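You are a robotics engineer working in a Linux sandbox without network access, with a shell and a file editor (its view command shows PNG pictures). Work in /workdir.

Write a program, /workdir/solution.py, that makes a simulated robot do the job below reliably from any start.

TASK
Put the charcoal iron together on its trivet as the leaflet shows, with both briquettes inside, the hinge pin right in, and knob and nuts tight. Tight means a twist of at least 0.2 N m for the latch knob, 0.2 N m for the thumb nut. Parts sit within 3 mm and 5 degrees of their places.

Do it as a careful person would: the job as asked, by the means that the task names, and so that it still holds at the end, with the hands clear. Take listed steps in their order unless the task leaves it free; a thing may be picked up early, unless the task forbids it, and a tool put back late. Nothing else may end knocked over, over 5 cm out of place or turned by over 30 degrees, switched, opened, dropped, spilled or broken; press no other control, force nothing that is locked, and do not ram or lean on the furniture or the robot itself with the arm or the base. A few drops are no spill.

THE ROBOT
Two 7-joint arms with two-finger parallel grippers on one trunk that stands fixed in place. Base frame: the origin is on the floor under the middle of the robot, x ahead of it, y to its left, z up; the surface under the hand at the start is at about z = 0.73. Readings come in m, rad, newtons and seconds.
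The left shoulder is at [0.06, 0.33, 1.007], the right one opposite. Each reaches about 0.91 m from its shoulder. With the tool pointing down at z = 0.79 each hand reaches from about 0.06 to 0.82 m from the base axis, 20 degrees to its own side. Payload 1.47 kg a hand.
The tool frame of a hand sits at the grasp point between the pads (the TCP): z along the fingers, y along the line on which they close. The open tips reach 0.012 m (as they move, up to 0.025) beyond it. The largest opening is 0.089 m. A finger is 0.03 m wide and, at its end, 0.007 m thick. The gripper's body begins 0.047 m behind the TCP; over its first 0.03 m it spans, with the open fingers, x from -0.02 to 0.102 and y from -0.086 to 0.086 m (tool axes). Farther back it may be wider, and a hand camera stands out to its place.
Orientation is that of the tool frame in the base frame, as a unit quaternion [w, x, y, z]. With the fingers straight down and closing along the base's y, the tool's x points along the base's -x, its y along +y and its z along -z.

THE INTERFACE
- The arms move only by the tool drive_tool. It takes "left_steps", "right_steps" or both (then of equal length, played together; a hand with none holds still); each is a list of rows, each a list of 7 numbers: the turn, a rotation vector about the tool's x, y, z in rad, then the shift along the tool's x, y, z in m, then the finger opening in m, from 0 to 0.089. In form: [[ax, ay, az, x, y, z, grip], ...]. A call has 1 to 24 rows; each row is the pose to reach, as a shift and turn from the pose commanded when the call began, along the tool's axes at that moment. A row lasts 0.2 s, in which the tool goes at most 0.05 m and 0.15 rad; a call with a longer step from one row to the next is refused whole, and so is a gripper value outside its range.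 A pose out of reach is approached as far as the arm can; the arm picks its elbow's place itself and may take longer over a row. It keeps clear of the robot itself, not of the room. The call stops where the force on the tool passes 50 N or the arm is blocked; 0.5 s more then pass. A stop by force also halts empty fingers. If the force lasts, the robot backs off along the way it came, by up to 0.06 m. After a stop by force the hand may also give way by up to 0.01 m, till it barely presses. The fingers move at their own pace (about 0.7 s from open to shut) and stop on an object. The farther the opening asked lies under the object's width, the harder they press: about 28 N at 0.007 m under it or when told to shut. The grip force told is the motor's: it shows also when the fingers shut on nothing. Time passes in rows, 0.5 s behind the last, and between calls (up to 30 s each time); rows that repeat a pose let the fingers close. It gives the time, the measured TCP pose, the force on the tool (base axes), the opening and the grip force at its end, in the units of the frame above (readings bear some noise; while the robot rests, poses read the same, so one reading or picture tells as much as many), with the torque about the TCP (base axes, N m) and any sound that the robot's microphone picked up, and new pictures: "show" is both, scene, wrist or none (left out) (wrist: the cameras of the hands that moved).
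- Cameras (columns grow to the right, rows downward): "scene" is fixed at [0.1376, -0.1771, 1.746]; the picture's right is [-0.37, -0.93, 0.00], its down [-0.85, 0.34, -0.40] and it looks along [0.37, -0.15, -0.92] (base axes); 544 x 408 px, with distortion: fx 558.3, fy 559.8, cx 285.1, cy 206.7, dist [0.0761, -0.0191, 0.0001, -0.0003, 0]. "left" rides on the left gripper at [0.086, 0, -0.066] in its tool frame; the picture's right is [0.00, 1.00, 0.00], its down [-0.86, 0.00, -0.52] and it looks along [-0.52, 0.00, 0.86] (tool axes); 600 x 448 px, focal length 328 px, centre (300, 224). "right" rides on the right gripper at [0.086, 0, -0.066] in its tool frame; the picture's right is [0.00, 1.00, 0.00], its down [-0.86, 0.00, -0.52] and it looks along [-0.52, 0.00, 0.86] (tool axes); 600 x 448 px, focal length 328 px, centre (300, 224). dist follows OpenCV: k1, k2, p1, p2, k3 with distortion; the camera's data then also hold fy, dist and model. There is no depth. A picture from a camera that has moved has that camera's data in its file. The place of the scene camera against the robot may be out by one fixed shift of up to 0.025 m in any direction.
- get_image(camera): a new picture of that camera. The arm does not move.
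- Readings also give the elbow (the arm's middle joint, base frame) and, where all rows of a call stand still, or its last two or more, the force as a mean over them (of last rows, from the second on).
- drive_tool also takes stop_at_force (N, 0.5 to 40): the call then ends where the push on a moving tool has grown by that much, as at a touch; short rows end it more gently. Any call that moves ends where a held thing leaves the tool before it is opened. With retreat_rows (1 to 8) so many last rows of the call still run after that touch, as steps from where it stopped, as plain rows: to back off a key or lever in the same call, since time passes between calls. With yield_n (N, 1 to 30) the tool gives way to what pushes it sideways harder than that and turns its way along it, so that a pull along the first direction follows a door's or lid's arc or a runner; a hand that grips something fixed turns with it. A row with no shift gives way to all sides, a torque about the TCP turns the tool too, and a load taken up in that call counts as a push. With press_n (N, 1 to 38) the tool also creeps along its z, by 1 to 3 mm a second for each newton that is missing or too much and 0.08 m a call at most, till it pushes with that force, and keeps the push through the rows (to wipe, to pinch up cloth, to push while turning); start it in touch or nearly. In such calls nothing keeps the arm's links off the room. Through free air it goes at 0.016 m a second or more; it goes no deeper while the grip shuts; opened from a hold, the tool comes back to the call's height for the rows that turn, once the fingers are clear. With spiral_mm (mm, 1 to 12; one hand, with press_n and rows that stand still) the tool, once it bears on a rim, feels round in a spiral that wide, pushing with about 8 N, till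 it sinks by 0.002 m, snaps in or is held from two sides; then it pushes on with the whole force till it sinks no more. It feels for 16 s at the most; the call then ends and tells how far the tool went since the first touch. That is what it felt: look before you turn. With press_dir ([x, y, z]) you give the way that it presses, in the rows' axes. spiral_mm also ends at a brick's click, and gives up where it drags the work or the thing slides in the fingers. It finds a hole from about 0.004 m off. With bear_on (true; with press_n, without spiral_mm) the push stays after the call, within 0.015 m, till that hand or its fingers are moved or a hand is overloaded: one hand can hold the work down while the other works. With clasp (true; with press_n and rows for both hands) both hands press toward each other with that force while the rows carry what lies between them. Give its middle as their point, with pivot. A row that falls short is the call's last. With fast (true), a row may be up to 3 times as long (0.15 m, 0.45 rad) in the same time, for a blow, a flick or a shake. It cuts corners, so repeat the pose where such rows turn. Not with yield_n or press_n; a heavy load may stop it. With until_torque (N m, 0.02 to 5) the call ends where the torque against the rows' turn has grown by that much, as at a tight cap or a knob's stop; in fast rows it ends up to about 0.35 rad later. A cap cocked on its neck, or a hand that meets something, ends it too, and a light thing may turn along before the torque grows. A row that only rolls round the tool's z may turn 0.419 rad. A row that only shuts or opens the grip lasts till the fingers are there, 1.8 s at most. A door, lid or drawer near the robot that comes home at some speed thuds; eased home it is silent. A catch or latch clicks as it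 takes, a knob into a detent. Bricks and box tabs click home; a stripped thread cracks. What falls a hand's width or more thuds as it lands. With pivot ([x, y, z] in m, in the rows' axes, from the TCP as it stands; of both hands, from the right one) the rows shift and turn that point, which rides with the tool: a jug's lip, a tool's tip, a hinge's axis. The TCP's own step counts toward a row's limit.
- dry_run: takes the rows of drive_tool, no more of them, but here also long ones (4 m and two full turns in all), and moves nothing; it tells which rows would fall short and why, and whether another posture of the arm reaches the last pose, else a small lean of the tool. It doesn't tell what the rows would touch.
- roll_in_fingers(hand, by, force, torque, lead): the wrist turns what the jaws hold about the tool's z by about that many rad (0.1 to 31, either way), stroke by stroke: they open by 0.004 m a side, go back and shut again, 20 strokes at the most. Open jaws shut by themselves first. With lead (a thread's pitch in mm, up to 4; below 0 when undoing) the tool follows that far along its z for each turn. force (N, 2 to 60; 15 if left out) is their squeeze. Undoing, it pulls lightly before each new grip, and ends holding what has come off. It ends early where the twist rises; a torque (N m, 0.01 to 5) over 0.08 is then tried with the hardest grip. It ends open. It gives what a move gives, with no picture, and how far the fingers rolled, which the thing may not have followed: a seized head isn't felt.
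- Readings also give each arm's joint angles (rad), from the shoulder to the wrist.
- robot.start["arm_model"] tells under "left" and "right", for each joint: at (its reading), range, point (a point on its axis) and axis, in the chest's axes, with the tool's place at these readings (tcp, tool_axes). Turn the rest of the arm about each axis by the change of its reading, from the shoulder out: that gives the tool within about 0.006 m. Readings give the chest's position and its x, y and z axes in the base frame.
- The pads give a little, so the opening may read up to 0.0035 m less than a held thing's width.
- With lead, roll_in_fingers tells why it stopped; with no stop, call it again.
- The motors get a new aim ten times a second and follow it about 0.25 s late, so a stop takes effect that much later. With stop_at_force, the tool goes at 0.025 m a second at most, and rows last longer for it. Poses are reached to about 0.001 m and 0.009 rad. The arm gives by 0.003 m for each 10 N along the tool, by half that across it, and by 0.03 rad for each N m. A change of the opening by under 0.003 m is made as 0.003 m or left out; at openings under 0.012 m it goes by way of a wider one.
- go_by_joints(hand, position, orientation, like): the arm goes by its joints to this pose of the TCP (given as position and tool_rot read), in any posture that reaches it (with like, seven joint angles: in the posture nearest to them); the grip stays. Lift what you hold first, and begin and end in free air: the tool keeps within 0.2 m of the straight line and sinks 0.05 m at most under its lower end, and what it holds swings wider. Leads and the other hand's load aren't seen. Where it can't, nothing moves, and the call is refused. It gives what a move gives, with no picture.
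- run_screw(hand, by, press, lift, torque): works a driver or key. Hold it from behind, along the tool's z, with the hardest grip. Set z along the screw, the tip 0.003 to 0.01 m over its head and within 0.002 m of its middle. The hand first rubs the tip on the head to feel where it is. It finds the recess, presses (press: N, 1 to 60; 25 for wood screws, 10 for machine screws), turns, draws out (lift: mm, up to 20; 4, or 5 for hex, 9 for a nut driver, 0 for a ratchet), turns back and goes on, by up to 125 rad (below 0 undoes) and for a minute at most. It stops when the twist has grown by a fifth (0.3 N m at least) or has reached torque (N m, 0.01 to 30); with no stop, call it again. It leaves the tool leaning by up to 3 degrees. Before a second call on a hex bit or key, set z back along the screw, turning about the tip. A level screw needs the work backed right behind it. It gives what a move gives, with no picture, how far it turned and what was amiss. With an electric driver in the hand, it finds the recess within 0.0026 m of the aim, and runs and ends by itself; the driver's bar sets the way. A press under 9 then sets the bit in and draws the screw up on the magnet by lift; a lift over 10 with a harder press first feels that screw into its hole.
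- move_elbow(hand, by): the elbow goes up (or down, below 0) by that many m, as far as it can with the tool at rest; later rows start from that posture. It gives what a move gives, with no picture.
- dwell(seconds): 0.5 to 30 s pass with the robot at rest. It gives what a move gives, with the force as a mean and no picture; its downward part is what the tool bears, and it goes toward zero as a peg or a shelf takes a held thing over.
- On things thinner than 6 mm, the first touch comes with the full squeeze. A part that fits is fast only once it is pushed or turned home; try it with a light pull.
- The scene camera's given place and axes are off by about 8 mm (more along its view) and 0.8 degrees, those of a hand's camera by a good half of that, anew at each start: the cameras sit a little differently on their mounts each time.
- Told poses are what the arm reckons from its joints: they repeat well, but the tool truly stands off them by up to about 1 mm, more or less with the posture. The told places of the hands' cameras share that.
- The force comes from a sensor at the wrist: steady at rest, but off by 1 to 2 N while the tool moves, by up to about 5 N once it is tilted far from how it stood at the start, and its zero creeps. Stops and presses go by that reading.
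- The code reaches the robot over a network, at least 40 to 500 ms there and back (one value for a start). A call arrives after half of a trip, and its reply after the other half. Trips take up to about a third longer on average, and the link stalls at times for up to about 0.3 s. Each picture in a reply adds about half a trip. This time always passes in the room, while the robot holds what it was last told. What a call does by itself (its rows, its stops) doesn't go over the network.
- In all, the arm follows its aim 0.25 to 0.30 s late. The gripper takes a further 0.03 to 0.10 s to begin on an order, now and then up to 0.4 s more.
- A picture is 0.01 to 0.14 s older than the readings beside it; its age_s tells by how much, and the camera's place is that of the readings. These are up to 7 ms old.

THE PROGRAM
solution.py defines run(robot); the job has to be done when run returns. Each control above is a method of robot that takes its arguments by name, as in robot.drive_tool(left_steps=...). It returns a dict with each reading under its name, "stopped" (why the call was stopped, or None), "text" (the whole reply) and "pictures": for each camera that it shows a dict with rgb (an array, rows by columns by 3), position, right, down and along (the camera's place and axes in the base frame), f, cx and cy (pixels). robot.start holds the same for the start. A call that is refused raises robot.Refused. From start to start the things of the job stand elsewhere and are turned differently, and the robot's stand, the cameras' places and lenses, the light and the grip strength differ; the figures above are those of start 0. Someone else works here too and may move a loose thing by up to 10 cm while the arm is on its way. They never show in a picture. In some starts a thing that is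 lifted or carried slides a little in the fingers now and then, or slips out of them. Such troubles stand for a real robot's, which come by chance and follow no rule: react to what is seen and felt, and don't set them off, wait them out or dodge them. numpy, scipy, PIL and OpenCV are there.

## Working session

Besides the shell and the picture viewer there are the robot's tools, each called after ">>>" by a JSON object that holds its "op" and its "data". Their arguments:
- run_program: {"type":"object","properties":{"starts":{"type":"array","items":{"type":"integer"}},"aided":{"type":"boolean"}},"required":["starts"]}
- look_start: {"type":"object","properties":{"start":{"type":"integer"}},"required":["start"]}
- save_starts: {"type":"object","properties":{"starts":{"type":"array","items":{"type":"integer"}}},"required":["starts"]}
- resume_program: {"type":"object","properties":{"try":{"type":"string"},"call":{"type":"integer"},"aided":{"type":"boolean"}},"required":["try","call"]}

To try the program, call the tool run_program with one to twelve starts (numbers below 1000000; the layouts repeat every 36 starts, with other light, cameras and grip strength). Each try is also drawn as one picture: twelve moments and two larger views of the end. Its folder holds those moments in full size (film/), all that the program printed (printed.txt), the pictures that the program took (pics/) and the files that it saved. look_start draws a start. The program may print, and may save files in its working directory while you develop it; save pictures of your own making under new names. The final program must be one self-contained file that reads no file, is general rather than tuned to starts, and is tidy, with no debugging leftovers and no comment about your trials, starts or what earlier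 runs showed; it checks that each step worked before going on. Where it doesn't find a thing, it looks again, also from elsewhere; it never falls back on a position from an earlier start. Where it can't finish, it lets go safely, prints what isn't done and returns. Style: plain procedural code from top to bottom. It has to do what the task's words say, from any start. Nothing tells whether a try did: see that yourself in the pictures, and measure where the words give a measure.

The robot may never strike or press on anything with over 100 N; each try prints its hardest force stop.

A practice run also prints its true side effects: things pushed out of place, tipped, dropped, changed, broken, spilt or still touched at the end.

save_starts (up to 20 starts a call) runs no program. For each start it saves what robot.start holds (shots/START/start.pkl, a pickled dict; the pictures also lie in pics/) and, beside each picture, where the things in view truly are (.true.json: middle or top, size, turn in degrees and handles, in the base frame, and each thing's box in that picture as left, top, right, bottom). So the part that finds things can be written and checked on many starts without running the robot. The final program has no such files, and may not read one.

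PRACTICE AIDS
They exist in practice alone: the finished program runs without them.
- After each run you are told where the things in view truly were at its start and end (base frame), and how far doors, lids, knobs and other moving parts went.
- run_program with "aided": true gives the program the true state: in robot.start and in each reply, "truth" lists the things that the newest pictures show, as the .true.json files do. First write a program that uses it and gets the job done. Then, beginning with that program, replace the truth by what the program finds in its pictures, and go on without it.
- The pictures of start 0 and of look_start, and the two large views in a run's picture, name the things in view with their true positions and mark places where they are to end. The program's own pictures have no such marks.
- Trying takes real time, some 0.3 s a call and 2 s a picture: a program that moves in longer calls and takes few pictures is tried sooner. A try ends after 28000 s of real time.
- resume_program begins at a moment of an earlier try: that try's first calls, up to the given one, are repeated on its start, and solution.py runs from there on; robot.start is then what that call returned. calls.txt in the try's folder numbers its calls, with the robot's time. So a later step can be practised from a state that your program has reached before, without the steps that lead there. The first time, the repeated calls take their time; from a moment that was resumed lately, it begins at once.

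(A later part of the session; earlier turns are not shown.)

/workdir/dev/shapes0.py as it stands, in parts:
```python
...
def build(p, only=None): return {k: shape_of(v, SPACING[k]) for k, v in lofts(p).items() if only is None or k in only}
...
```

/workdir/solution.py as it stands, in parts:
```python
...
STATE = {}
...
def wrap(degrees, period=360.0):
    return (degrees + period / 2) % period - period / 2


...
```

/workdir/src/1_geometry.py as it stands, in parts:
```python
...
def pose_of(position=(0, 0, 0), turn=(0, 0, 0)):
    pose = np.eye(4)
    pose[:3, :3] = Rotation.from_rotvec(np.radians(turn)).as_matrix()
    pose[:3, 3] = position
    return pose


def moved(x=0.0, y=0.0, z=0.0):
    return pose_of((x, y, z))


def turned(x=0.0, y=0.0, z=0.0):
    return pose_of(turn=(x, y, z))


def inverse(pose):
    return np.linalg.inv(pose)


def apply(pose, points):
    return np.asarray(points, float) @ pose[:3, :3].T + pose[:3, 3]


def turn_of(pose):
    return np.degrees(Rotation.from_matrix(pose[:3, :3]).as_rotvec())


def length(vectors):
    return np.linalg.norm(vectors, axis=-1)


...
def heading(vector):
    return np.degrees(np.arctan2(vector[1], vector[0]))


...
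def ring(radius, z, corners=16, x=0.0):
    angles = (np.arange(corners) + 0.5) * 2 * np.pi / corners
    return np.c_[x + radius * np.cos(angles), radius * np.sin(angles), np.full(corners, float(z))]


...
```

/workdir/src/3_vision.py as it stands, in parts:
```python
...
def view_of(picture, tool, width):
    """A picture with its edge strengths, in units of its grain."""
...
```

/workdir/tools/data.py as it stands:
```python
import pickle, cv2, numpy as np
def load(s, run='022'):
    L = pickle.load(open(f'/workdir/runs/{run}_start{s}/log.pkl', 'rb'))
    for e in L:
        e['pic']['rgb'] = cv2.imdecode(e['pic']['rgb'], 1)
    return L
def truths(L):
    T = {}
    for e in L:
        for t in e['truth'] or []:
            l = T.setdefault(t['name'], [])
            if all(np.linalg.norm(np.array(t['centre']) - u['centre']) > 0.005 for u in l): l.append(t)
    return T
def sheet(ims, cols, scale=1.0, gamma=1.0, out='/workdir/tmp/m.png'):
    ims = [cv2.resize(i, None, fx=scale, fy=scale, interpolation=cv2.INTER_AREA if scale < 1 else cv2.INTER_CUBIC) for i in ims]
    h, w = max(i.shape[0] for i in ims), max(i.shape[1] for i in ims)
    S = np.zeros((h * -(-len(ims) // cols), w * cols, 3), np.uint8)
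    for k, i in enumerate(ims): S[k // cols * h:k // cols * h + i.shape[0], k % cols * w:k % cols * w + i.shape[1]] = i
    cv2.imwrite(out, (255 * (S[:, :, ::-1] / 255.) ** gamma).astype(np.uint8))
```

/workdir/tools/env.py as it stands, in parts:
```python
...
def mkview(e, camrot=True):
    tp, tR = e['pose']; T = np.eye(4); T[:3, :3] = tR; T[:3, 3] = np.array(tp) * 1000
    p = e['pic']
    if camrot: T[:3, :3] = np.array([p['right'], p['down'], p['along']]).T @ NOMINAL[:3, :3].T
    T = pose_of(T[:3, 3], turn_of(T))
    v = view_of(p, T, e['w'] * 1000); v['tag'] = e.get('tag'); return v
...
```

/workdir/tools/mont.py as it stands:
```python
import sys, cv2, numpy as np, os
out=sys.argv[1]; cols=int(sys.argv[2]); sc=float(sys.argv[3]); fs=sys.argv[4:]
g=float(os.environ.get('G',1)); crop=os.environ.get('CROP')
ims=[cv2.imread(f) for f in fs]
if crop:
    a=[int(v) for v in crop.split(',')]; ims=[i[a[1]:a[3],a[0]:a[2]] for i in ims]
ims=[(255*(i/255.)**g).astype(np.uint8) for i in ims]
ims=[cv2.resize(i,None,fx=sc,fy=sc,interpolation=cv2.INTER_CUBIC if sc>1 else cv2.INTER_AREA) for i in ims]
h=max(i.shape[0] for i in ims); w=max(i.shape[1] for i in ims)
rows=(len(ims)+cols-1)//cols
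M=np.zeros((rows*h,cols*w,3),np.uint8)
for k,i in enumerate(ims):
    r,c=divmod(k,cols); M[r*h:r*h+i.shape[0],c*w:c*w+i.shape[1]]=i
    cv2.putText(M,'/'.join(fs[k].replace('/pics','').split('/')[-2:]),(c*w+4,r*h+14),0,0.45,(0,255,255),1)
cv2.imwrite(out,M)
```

```bash
cd /workdir
cat dev/a1.py dev/a2.py dev/a4.py dev/a6.py | cut -c1-220; python3 - <<'E'
import sys; sys.path.insert(0,'/workdir/tools')
from data import *
for e in load(1):
    if e['tag']=='wooden handle': print(e['pose'][0])
E
grep -h probe runs/01[089]_start0/printed.txt | head -14
```

```text
BODY = np.array([0.460, -0.293 + 0.0885, 0.747]); BR = yawed(-90)
def body(x, y, z): return BODY + BR @ (np.array([x, y, z]) * MM)
def best_yaw(p, yaw, period, p2=None, dyaw=0):
    c = [yaw + k * period for k in range(int(360 / period))]
    return min(c, key=lambda a: max(abs(wrist_roll(H, p, pointing_down(a))), abs(wrist_roll(H, p2, pointing_down(a + dyaw))) if p2 is not None else 0))
def over(p, R, z=0.93):
    a = STATE['aim'][H][0]
    if a[2] < z: move(H, [a[0], a[1], z])
    glide(H, np.array([p[0], p[1], z]), R)

def pick(tip, yaw, width, slack=0.02, z=0.93):
    p = np.array(tip) + UP * finger_reach(width)
    set_grip(H, width + slack)
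    over(p, pointing_down(yaw), z)
    move(H, p + UP * 0.04)
    move(H, p, stop_at_force=4); say('down')
    set_grip(H, 0); say('grip')
    shift(H, UP * 0.03, step=0.015); say('lifted')
    return p

def run(robot):
    dbg_begin(robot)
    move('left', [0.35, 0.35, 1.05])
    go_by_posture(H, np.array([0.45, -0.3, 1.0]), pointing_down(180)); say('start')
    g = TRUTH['fire grate'][0]
    tab = np.array(g['centre']) + yawed(g['yaw']) @ [-0.007, 0, 0]; tab[2] = 0.730 + 0.026
    d = wrap(-90 - g['yaw'])
    yaw = best_yaw(tab, g['yaw'], 180, body(74, 0, 0), d)
    pick(tab, yaw, 0.006); snap('g_held')
    p = body(74, 0, 12.5 + 26) + UP * finger_reach(0.006)
    over(p, pointing_down(yaw + d))
    move(H, p + UP * 0.07); snap('g_over'); tell('fire grate'); say('over')
    move(H, p - UP * 0.004, stop_at_force=5); say('touch'); print(p)
    set_grip(H, 0.016); say('open')
    shift(H, UP * 0.08); snap('g_done'); tell('fire grate')
    for b, x in zip(list(pickle.load(open('/workdir/shots/0/pics/x.pkl', 'rb'))), (32, 114)):
        c = np.array(b['centre']); c[2] = 0.766 - 0.015
        yaw = best_yaw(c, b['yaw'] + 90, 60)
        R = pointing_down(yaw)
        pick(c + R[:, 0] * 0.003, yaw, 0.035)
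        R = pointing_down(120)
        p = body(x, 0, 60.5 - 15) + UP * finger_reach(0.035) + R[:, 0] * 0.003
        over(p, R)
        move(H, p + UP * 0.06); snap('b_over%d' % x); say('over')
        move(H, p - UP * 0.004, stop_at_force=4); say('touch'); print(p)
        set_grip(H, 0.039); say('open')
        shift(H, UP * 0.08); snap('b_done%d' % x); tell('charcoal briquette')
    g = {'centre': [0.591, -0.316, 0.783], 'yaw': 87}
    tab = np.array(g['centre']) + yawed(g['yaw']) @ [-0.0125, 0, 0]; tab[2] = 0.730 + 0.014
    d = wrap(-90 - g['yaw'])
    yaw = best_yaw(tab, g['yaw'], 180, body(76, 0, 0), d)
    set_grip(H, 0.035)
    pick(tab, yaw, 0.012); snap('l_held'); snap('l_scene', 'scene')
    p = body(76, 0, 72.5 - 5 + 14) + UP * finger_reach(0.012)
    over(p, pointing_down(yaw + d))
    move(H, p + UP * 0.025); snap('l_over'); tell('iron lid'); say('over')
    move(H, p - UP * 0.004, stop_at_force=8); say('touch'); print(p)
    snap('l_touch'); tell('iron lid')
def still(n=3, **kw):
    return drive(H, [STATE['aim'][H]] * n, **kw)
def run(robot):
    dbg_begin(robot)
    still(3, press_n=10, spiral_mm=3); say('spiral')
    snap('l1'); tell('iron lid', 'charcoal iron body')
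    still(10, press_n=10); say('press')
    snap('l2'); tell('iron lid', 'charcoal iron body')
    set_grip(H, 0.03); say('open')
    shift(H, UP * 0.09); snap('l3'); tell('iron lid', 'charcoal iron body')
    head = np.array([0.488 - 0.0235, -0.570, 0.7405])
    R = pointing_down(180)
    pick(head + [-0.008, 0, 0], 180, 0.017, z=0.97); snap('p_held'); tell('hinge pin')
    tipoff = np.array([0.0325 + 0.0235 + 0.008, 0, 0.0055 - finger_reach(0.017)])
    hole = body(-10, -23, 76.5)
    over(hole - tipoff - [0.006, 0, 0], R, 0.97)
    move(H, hole - tipoff - [0.006, 0, 0]); say('before'); snap('p_before'); tell('hinge pin', 'iron lid')
    move(H, hole - tipoff + [0.030, 0, 0], stop_at_force=6); say('in'); snap('p_in'); tell('hinge pin', 'iron lid')
def run(robot):
    dbg_begin(robot)
    p = body(76, 0, 72.5 - 5 + 14) + UP * finger_reach(0.012) + [-0.0005, 0.0015, 0]
    R = pointing_down(-90)
    probe(p + UP * 0.0155, R)
    for k in range(3):
        shift(H, UP * (p[2] - 0.003 - tool_pose(H)[0][2]), step=0.0008, stop_at_force=2 + 2 * k); say('lower')
    snap('l1'); tell('iron lid', 'charcoal iron body')
    set_grip(H, 0.03); say('open')
    shift(H, UP * 0.09); snap('l3'); tell('iron lid', 'charcoal iron body')
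    head = np.array([0.488 - 0.0235, -0.570, 0.7405])
    R = pointing_down(180)
    pick(head + [-0.012, 0, 0], 180, 0.017, z=0.97); snap('p_held'); tell('hinge pin')
    tipoff = np.array([0.0325 + 0.0235 + 0.012, 0, 0.0055 - finger_reach(0.017)])
    hole = body(-10, -23, 76.5)
    over(hole - tipoff - [0.006, 0, 0], R, 0.97)
    move(H, hole - tipoff - [0.006, 0, 0]); say('before'); snap('p_before'); tell('hinge pin', 'iron lid')
    for k in range(1, 8):
        move(H, hole - tipoff + [0.004 * k, 0, 0], step=0.001, stop_at_force=5); say('in')
    snap('p_in'); tell('hinge pin', 'iron lid', 'charcoal iron body')
    set_grip(H, 0.021); say('open'); shift(H, [-0.02, 0, 0]); set_grip(H, 0); say('shut'); snap('p_free'); tell('hinge pin')
    z = hole[2] - 0.005 + finger_reach(0)
    move(H, [hole[0] - 0.018 - 0.015 - 0.022, hole[1] + 0.001, z])
    for k in range(12):
        shift(H, [0.002, 0, 0], step=0.0007, stop_at_force=6); say('push')
    snap('p_home'); tell('hinge pin', 'iron lid', 'charcoal iron body')
def rolls(pose, degrees):
    n = int(np.ceil(abs(degrees) / 21))
    return [(pose[0], pose[1] @ turn([0, 0, np.radians(degrees) * k / n])) for k in range(1, n + 1)]
def run(robot):
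    dbg_begin(robot)
    say('start')
    p = STATE['aim'][H][0].copy()
    for k in range(45):
        a = STATE['aim'][H]
        if k:
            p[2] = 0.827 + finger_reach(0.0264)
            rows = [a] + rolls(a, yaw_of(a[1]) % 360 - 120) + [(p, pointing_down(120))] * 4
            drive(H, rows, [0.036] * (len(rows) - 2) + [0.0] * 2)
        f0, t0 = force(H), STATE['reply']['right_ft_torque'][2]
        w = opening(H)
        rows = rolls(STATE['aim'][H], 60 if k else 30)
        r = drive(H, rows + rows[-1:], until_torque=0.3)
        y = yaw_of(tool_pose(H)[1]) % 360
        print(k, 't%.0f' % r['time'], (p * 1000).round(1), 'w', w, f0, t0, '->', force(H), r['right_ft_torque'][2], 'yaw %.1f' % y, r['stopped'])
        if k % 6 == 5 or r['stopped']:
            snap('s%d' % k); tell('latch knob', 'charcoal iron body')
        if r['stopped']: break
        p[:2] += 0.08 * MM * (f0 + force(H))[:2] / 2
    still(3); say('hold')
    set_grip(H, 0.036); say('open'); shift(H, UP * 0.08); snap('end'); tell('latch knob', 'charcoal iron body', 'iron lid')
[ 0.5258 -0.5406  0.8891]
  probe 0 [ 0.3 -0.1 -5. ] [-0.5 -0.1 -0.5] [-0.01  0.03  0.  ] False
  probe 0 [ 0.4 -0.4 -2.4] [-0.2 -0.4  0.1] [0.03 0.04 0.  ] True
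  probe 1 [-0.2  0.   0.4] [-0.5 -1.  -1. ] [-0.02 -0.01 -0.01] True
  probe 2 [0.5 0.6 2.2] [-1.2 -1.3 -0.7] [ 0.04 -0.04  0.  ] True
  probe 3 [-0.  -0.4 -4.7] [-0.6 -0.2 -0.6] [-0.02 -0.02  0.01] False
  probe 0 [ 0.1  0.4 -4.7] [-0.2 -0.4 -0.5] [0.04 0.01 0.  ] False
```

```bash
cd /workdir && ls runs/022_start1 runs/022_start1/film; cat runs/022_start1/printed.txt | head; tail -22 runs/022_start1/calls.txt | tr '\n' ';'; cat > tmp/t.py <<'E'
exec(open('/workdir/tools/env.py').read())
for s in range(12):
    L=load(s); T=truths(L); by=T['charcoal iron body'][0]['centre'][1]*1000
    for e in L[16:]:
        p=np.array(e['pose'][0])*1000
        d=min(length(np.array(t['centre'][:2])*1000-p[:2]) for t in T[e['tag']])
        if d>3 or p[1]-by<-285: print(s,e['tag'],p.round(),'rel y',round(p[1]-by),'miss',round(d),'yaw',round(heading(e['pose'][1][:,1])-90))
L=load(1)
sheet([e['pic']['rgb'] for e in L if e['tag'] in('wooden handle','hinge pin')]+[L[13]['pic']['rgb']],3,1,0.7)
E
python3 tmp/t.py
```

```text
runs/022_start1:
calls.txt
film
film.png
log.pkl
pics
printed.txt
solution.py

runs/022_start1/film:
00_0s.png
01_15s.png
02_28s.png
03_42s.png
04_54s.png
05_67s.png
06_74s.png
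07_84s.png
08_95s.png
09_108s.png
10_122s.png
11_132s.png
50 95.6 s get_image;51 99.6 s drive_tool;52 101.1 s drive_tool;53 101.7 s get_image;54 103.8 s drive_tool;55 105.3 s drive_tool;56 105.9 s get_image;57 108.3 s drive_tool;58 109.8 s drive_tool;59 110.4 s get_image;60 114.3 s drive_tool;61 116.0 s drive_tool;62 116.5 s get_image;63 120.2 s drive_tool;64 121.7 s drive_tool;65 122.4 s get_image;66 124.9 s drive_tool;67 126.4 s drive_tool;68 127.0 s get_image;69 129.3 s drive_tool;70 130.9 s drive_tool;71 131.6 s get_image;0 latch knob [ 579. -606.  890.] rel y -314 miss 1 yaw -90
1 wooden handle [ 526. -541.  889.] rel y -298 miss 47 yaw -99
4 latch knob [ 451. -552.  889.] rel y -310 miss 1 yaw -90
5 fire grate [708. -31. 891.] rel y 212 miss 6 yaw -180
7 handle pillar [ 452. -643.  890.] rel y -300 miss 0 yaw -90
7 handle pillar [ 729. -571.  890.] rel y -228 miss 17 yaw -90
8 wooden handle [ 382. -599.  890.] rel y -306 miss 0 yaw -90
9 latch knob [ 415. -592.  890.] rel y -299 miss 0 yaw -90
11 handle pillar [ 427. -558.  890.] rel y -314 miss 1 yaw -90
11 thumb nut [ 720. -534.  890.] rel y -291 miss 1 yaw -90
```

View /workdir/tmp/m.png

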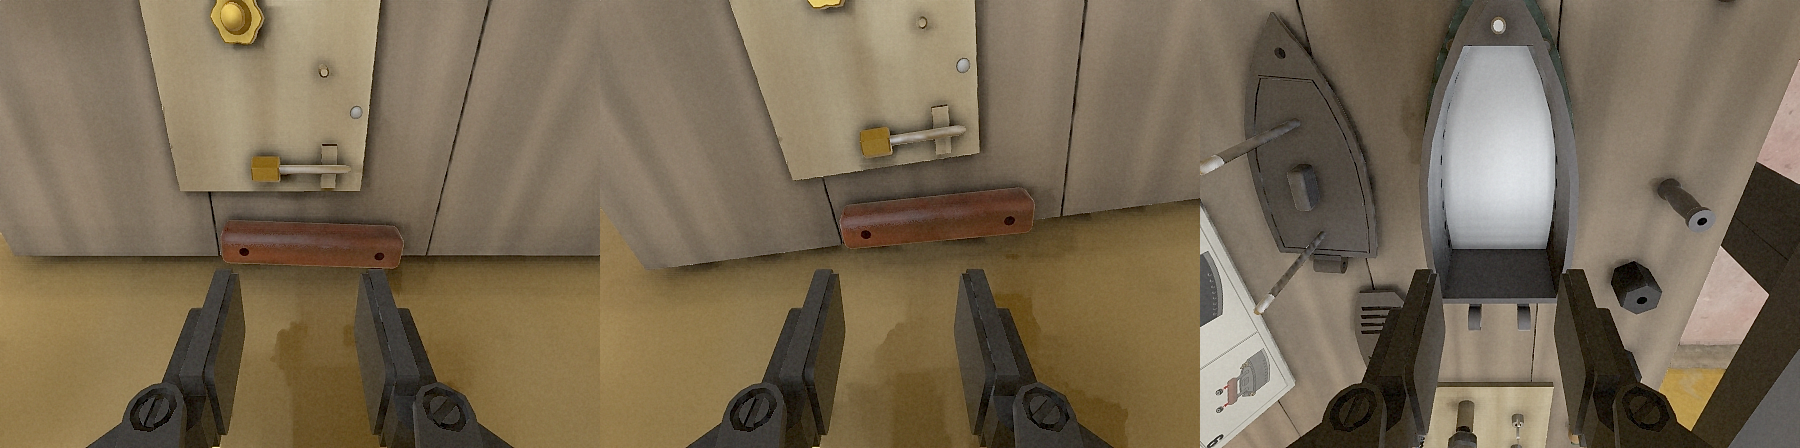

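```bash
cd /workdir && cat > src/5_motion.py <<'E'


# ------------------------------------------------------------------ moving the arm

class Setback(Exception):
    """A step went wrong in a way that a fresh try may mend."""


def call(name, **arguments):
    STATE['reply'] = getattr(STATE['robot'], name)(**arguments)
    return STATE['reply']


def tool_pose(hand='right'):
    w, x, y, z = STATE['reply'][hand + '_tool_rot']
    return pose_of(1000 * np.array(STATE['reply'][hand + '_position']), Rotation.from_quat([x, y, z, w]).as_rotvec(degrees=True))


def force():
    return np.array(STATE['reply']['right_contact_force'], float)


def twist():
    return STATE['reply']['right_ft_torque'][2]


def opening():
    return 1000 * STATE['reply']['right_grip_width']


def pointing_down(position, yaw, lean=0.0):
    """A tool pose with the camera on the side opposite to yaw; lean swings the fingers toward yaw."""
    return moved(*position) @ turned(z=yaw) @ turned(y=180 - lean)


def yaw_of(tool):
    return heading(tool[:3, 1]) - 90


def between(start, goal, share):
    pose = pose_of(turn=share * turn_of(goal @ inverse(start))) @ start
    pose[:3, 3] = start[:3, 3] + share * (goal[:3, 3] - start[:3, 3])
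    return pose


def row_of(change, width):
    return [float(value) for value in (*np.radians(turn_of(change)), *change[:3, 3] / 1000, np.clip(width, 0, 89) / 1000)]


def track(aim):
    """Keep the estimate of the commanded pose, from which all rows count, in step with the readings."""
    error = inverse(aim) @ tool_pose()
    lost = STATE['reply']['stopped'] or length(error[:3, 3]) > 1.5 or length(turn_of(error)) > 0.9
    STATE['aim'] = between(aim, tool_pose(), 1.0 if lost else 0.25)


def drive(poses, widths=None, **options):
    """Go through the poses, one row each; tells whether a stop that was asked for ended the move."""
    rows = list(zip(poses, widths or [STATE['width']] * len(poses)))
    for first in range(0, len(rows), 20):
        part = rows[first:first + 20]
        reply = call('drive_tool', right_steps=[row_of(inverse(STATE['aim']) @ pose, width) for pose, width in part], **options)
        STATE['width'] = part[-1][1]
        track(part[-1][0])
        if STATE['held'] and opening() < 0.5 * GRIPS[STATE['held']['name']]['width']:
            STATE['held'].update(lost=True, pose=tool_pose() @ STATE['hold'])
            STATE['held'] = None
            raise Setback('it slipped out of the fingers')
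        if reply['stopped']:
            if 'stop_at_force' in options or 'until_torque' in options:
                return True
            raise Setback(reply['stopped'])
    return False


def move(goal, step=40.0, rest=1, **options):
    start = STATE['aim']
    count = int(max(length(goal[:3, 3] - start[:3, 3]) / step, length(turn_of(goal @ inverse(start))) / 7.5)) + 1
    return drive([between(start, goal, k / count) for k in range(1, count + 1)] + [goal] * rest, **options)


def shift(by, **options):
    return move(moved(*by) @ STATE['aim'], **options)


def feel(goal, limit, step=5.0):
    """Go toward the pose till something pushes back twice at one spot; returns how far short of it the tool is."""
    short = np.inf
    while move(goal, step=step, stop_at_force=limit):
        before, short = short, length(goal[:3, 3] - tool_pose()[:3, 3])
        if before - short < 0.8:
            return short
    return 0.0


def set_grip(width):
    drive([STATE['aim']] * 3, [width] * 3)
    return opening()


def rolls(pose, angle, step=21.0):
    count = int(np.ceil(abs(angle) / step))
    return [pose @ turned(z=angle * k / count) for k in range(1, count + 1)]


def stretch(tool):
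    """How much of the arm's length from shoulder to wrist a tool pose leaves unused."""
    model = STATE['model']
    points = 1000 * np.array(model['point'])
    wrist = (points[5] - 1000 * np.array(model['tcp'])) @ np.array(model['tool_axes']).T
    shoulder = apply(inverse(tool), STATE['shoulder'])
    span = np.hypot(length(shoulder[:2]) - length(wrist[:2]), shoulder[2] - wrist[2])
    return length(points[3] - points[1]) + length(points[5] - points[3]) - span


def wrist_roll(tool):
    """Degrees by which the last joint stands off the middle of its range."""
    return wrap(yaw_of(tool) - heading(apply(tool, (0, 0, -247)) - STATE['shoulder']) - 180)


def take_view():
    """A picture of the hand camera with the arm at rest."""
    drive([STATE['aim']], show='wrist')
    view = view_of(STATE['reply']['pictures']['right'], tool_pose(), opening())
    view['blockers'] = [(SHAPES[STATE['held']['name']], tool_pose() @ STATE['hold'])] if STATE['held'] else []
    return view


def begin(robot):
    model = robot.start['arm_model']['right']
    STATE.update(robot=robot, reply=robot.start, model=model, mount=GIVEN_MOUNT, width=89.0, held=None, things=[],
                 shoulder=1000 * (np.array(robot.start['chest position']) + model['point'][0]))
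    STATE['aim'] = tool_pose()
E
cat > tools/build.py <<'E'
import sys, glob
fs = sorted(glob.glob('/workdir/src/*.py')) + ['/workdir/dev/' + f + '.py' for f in sys.argv[1:]]
open('/workdir/solution.py', 'w').write(''.join(open(f).read() for f in fs))
compile(open('/workdir/solution.py').read(), 'solution.py', 'exec')
E
cat > dev/w1.py <<'E'

np.set_printoptions(suppress=True, precision=1)
def say(tag):
    r = STATE['reply']; print(tag, tool_pose()[:3, 3], 'yaw %.0f' % yaw_of(tool_pose()), force(), r['right_joint angles'], 'stretch %.0f' % stretch(tool_pose()), r['stopped'])
def run(robot):
    begin(robot)
    move(pointing_down((330, -400, 1000), 90)); move(pointing_down((450, -330, 1000), 180))
    move(pointing_down((520, -330, 1000), 90, -40)); cv2.imwrite('wall.png', take_view()['rgb'][:, :, ::-1])
    move(pointing_down((520, -400, 950), 180))
    for x, z, yaw in ((540, 890, 270), (440, 890, 270), (640, 890, 270), (540, 820, 270), (540, 820, 180)):
        move(pointing_down((x, -480, z), yaw))
        try: move(pointing_down((x, -600, z), yaw), step=5, stop_at_force=3)
        except Setback as e: print(e)
        say('wall')
        cv2.imwrite('s%d_%d_%d.png' % (x, z, yaw), robot.get_image(camera='scene')['pictures']['scene']['rgb'][:, :, ::-1])
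        move(pointing_down((x, -480, z), yaw))
E
python3 tools/build.py w1
```

```text
(no output)
```

>>> {"op": "run_program", "data": {"starts": [1], "aided": true}}

```text
start 1: the program ran to its end; ended at 68 s after 25 calls; force stops 0; side effects: none; picture: runs/023_start1/film.png
truly, at the start (base frame, m): fire grate middle [0.632, -0.019, 0.754], turned -88.0 degrees; charcoal briquette middle [0.366, 0.024, 0.748], turned -61.0 degrees; charcoal briquette middle [0.377, -0.105, 0.748], turned -122.0 degrees; iron lid middle [0.665, -0.227, 0.783], turned -95.0 degrees; hinge pin middle [0.537, -0.52, 0.746], turned -90.0 degrees; handle pillar middle [0.361, -0.348, 0.758], turned 164.0 degrees; handle pillar middle [0.362, -0.204, 0.758], turned -101.0 degrees; wooden handle middle [0.545, -0.583, 0.743], turned -2.0 degrees; latch knob middle [0.504, -0.434, 0.753], turned -62.0 degrees; thumb nut middle [0.63, -0.399, 0.737], turned 112.0 degrees; thumb nut middle [0.726, -0.409, 0.737], turned 62.0 degrees; charcoal iron body middle [0.51, -0.243, 0.791], turned -90.0 degrees; pressure screw middle [0.555, 0.115, 0.767], turned -90.0 degrees; wing nut middle [0.485, 0.145, 0.749], turned -90.0 degrees; crank middle [0.372, 0.18, 0.741], turned 0.0 degrees
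truly, at the end (base frame, m): fire grate middle [0.632, -0.019, 0.754], turned -88.0 degrees; charcoal briquette middle [0.366, 0.024, 0.748], turned -61.0 degrees; charcoal briquette middle [0.377, -0.105, 0.748], turned -122.0 degrees; iron lid middle [0.665, -0.227, 0.783], turned -95.0 degrees; hinge pin middle [0.537, -0.52, 0.746], turned -90.0 degrees; handle pillar middle [0.361, -0.348, 0.758], turned 164.0 degrees; handle pillar middle [0.362, -0.204, 0.758], turned -101.0 degrees; wooden handle middle [0.545, -0.583, 0.743], turned -2.0 degrees; latch knob middle [0.504, -0.434, 0.753], turned -62.0 degrees; thumb nut middle [0.63, -0.399, 0.737], turned 112.0 degrees; thumb nut middle [0.726, -0.409, 0.737], turned 62.0 degrees; charcoal iron body middle [0.51, -0.243, 0.791], turned -90.0 degrees; pressure screw middle [0.555, 0.115, 0.767], turned -90.0 degrees; wing nut middle [0.485, 0.145, 0.749], turned -90.0 degrees; crank middle [0.372, 0.18, 0.741], turned 0.0 degrees
wall [ 543.2 -554.3  890.1] yaw -90 [-0.4 -1.3 -0.5] [-0.838, 0.314, 0.44, 1.902, -0.157, 0.962, -1.906] stretch 173 stopped in row 20 (right hand): the force on the tool changed by as much as was asked; the commanded pose now lies on the row's line, as far along as the tool got
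wall [ 440.3 -560.1  890.3] yaw -90 [0.1 0.5 0.3] [-0.887, 0.012, 0.344, 2.264, -0.009, 0.862, -2.11] stretch 259 stopped in row 19 (right hand): the force on the tool changed by as much as was asked; the commanded pose now lies on the row's line, as far along as the tool got
wall [ 644.3 -544.1  891.2] yaw -89 [0.1 0.2 0.1] [-0.654, 0.621, 0.407, 1.447, -0.255, 1.126, -1.794] stretch 87 stopped in row 18 (right hand): the arm was blocked; the commanded pose is now the measured one
wall [ 542.8 -549.9  820.2] yaw -89 [0.4 0.  0. ] [-0.791, 0.422, 0.387, 1.97, -0.206, 0.791, -1.881] stretch 190 stopped in row 20 (right hand): the arm was blocked (forearm on something outside); the commanded pose is now the measured one
wall [ 539.3 -528.4  820.7] yaw -180 [-0.5  1.   0.6] [-0.515, 0.36, 0.129, 2.028, -0.066, 0.759, -0.342] stretch 202 stopped in row 12 (right hand): the force on the tool changed by as much as was asked; the commanded pose now lies on the row's line, as far along as the tool got
```

```bash
cd /workdir && G=0.7 python3 tools/mont.py tmp/m.png 3 1.0 runs/023_start1/wall.png runs/023_start1/s540_890_270.png runs/023_start1/s640_890_270.png runs/023_start1/s540_820_270.png runs/023_start1/s540_820_180.png runs/023_start1/film/08*.png
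```

```text
(no output)
```

View /workdir/tmp/m.png

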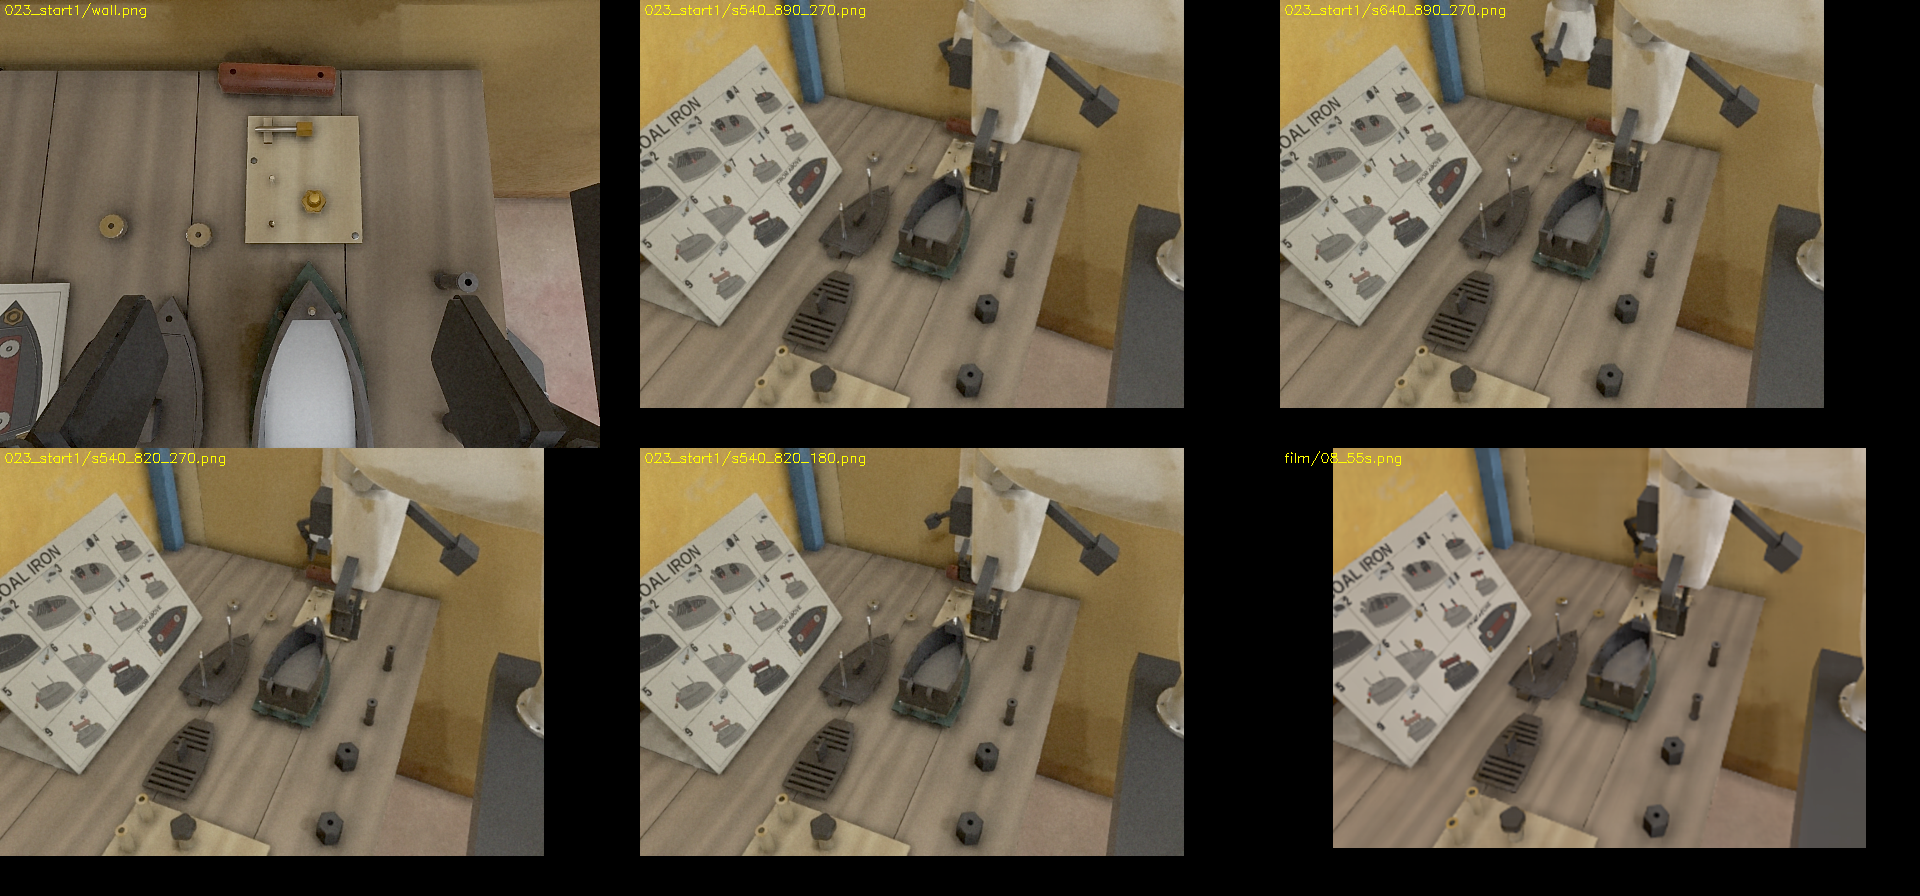

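```bash
cd /workdir
cat > tmp/t.py <<'E'
exec(open('/workdir/tools/env.py').read())
B=pickle.load(open('tmp/B.pkl','rb')); ims=[]
for s in (1,3,7,8):
    L=load(s); STATE['mount']=B[s]['mount']; p=[o[1] for o in B[s]['objs'] if o[0]=='knob'][0]
    for e in [e for e in L if e['tag']=='latch knob']:
        v=mkview(e,0); c=v['lens']@inverse(v['tool']@STATE['mount'])[:3]@p
        P=np.array([[0.1,0,-22],[0,0.1,-22],[0,0,15.5],[0,0,1]])
        im=cv2.warpPerspective(v['rgb'],c@P,(440,440),flags=cv2.INTER_CUBIC|cv2.WARP_INVERSE_MAP)
        cv2.polylines(im,[np.int32((ring(13.4,0,6)[:,:2]+22)*10)],True,(0,255,0),1); ims.append(im)
sheet(ims,4,1,0.7)
E
python3 tmp/t.py
```

```text
(no output)
```

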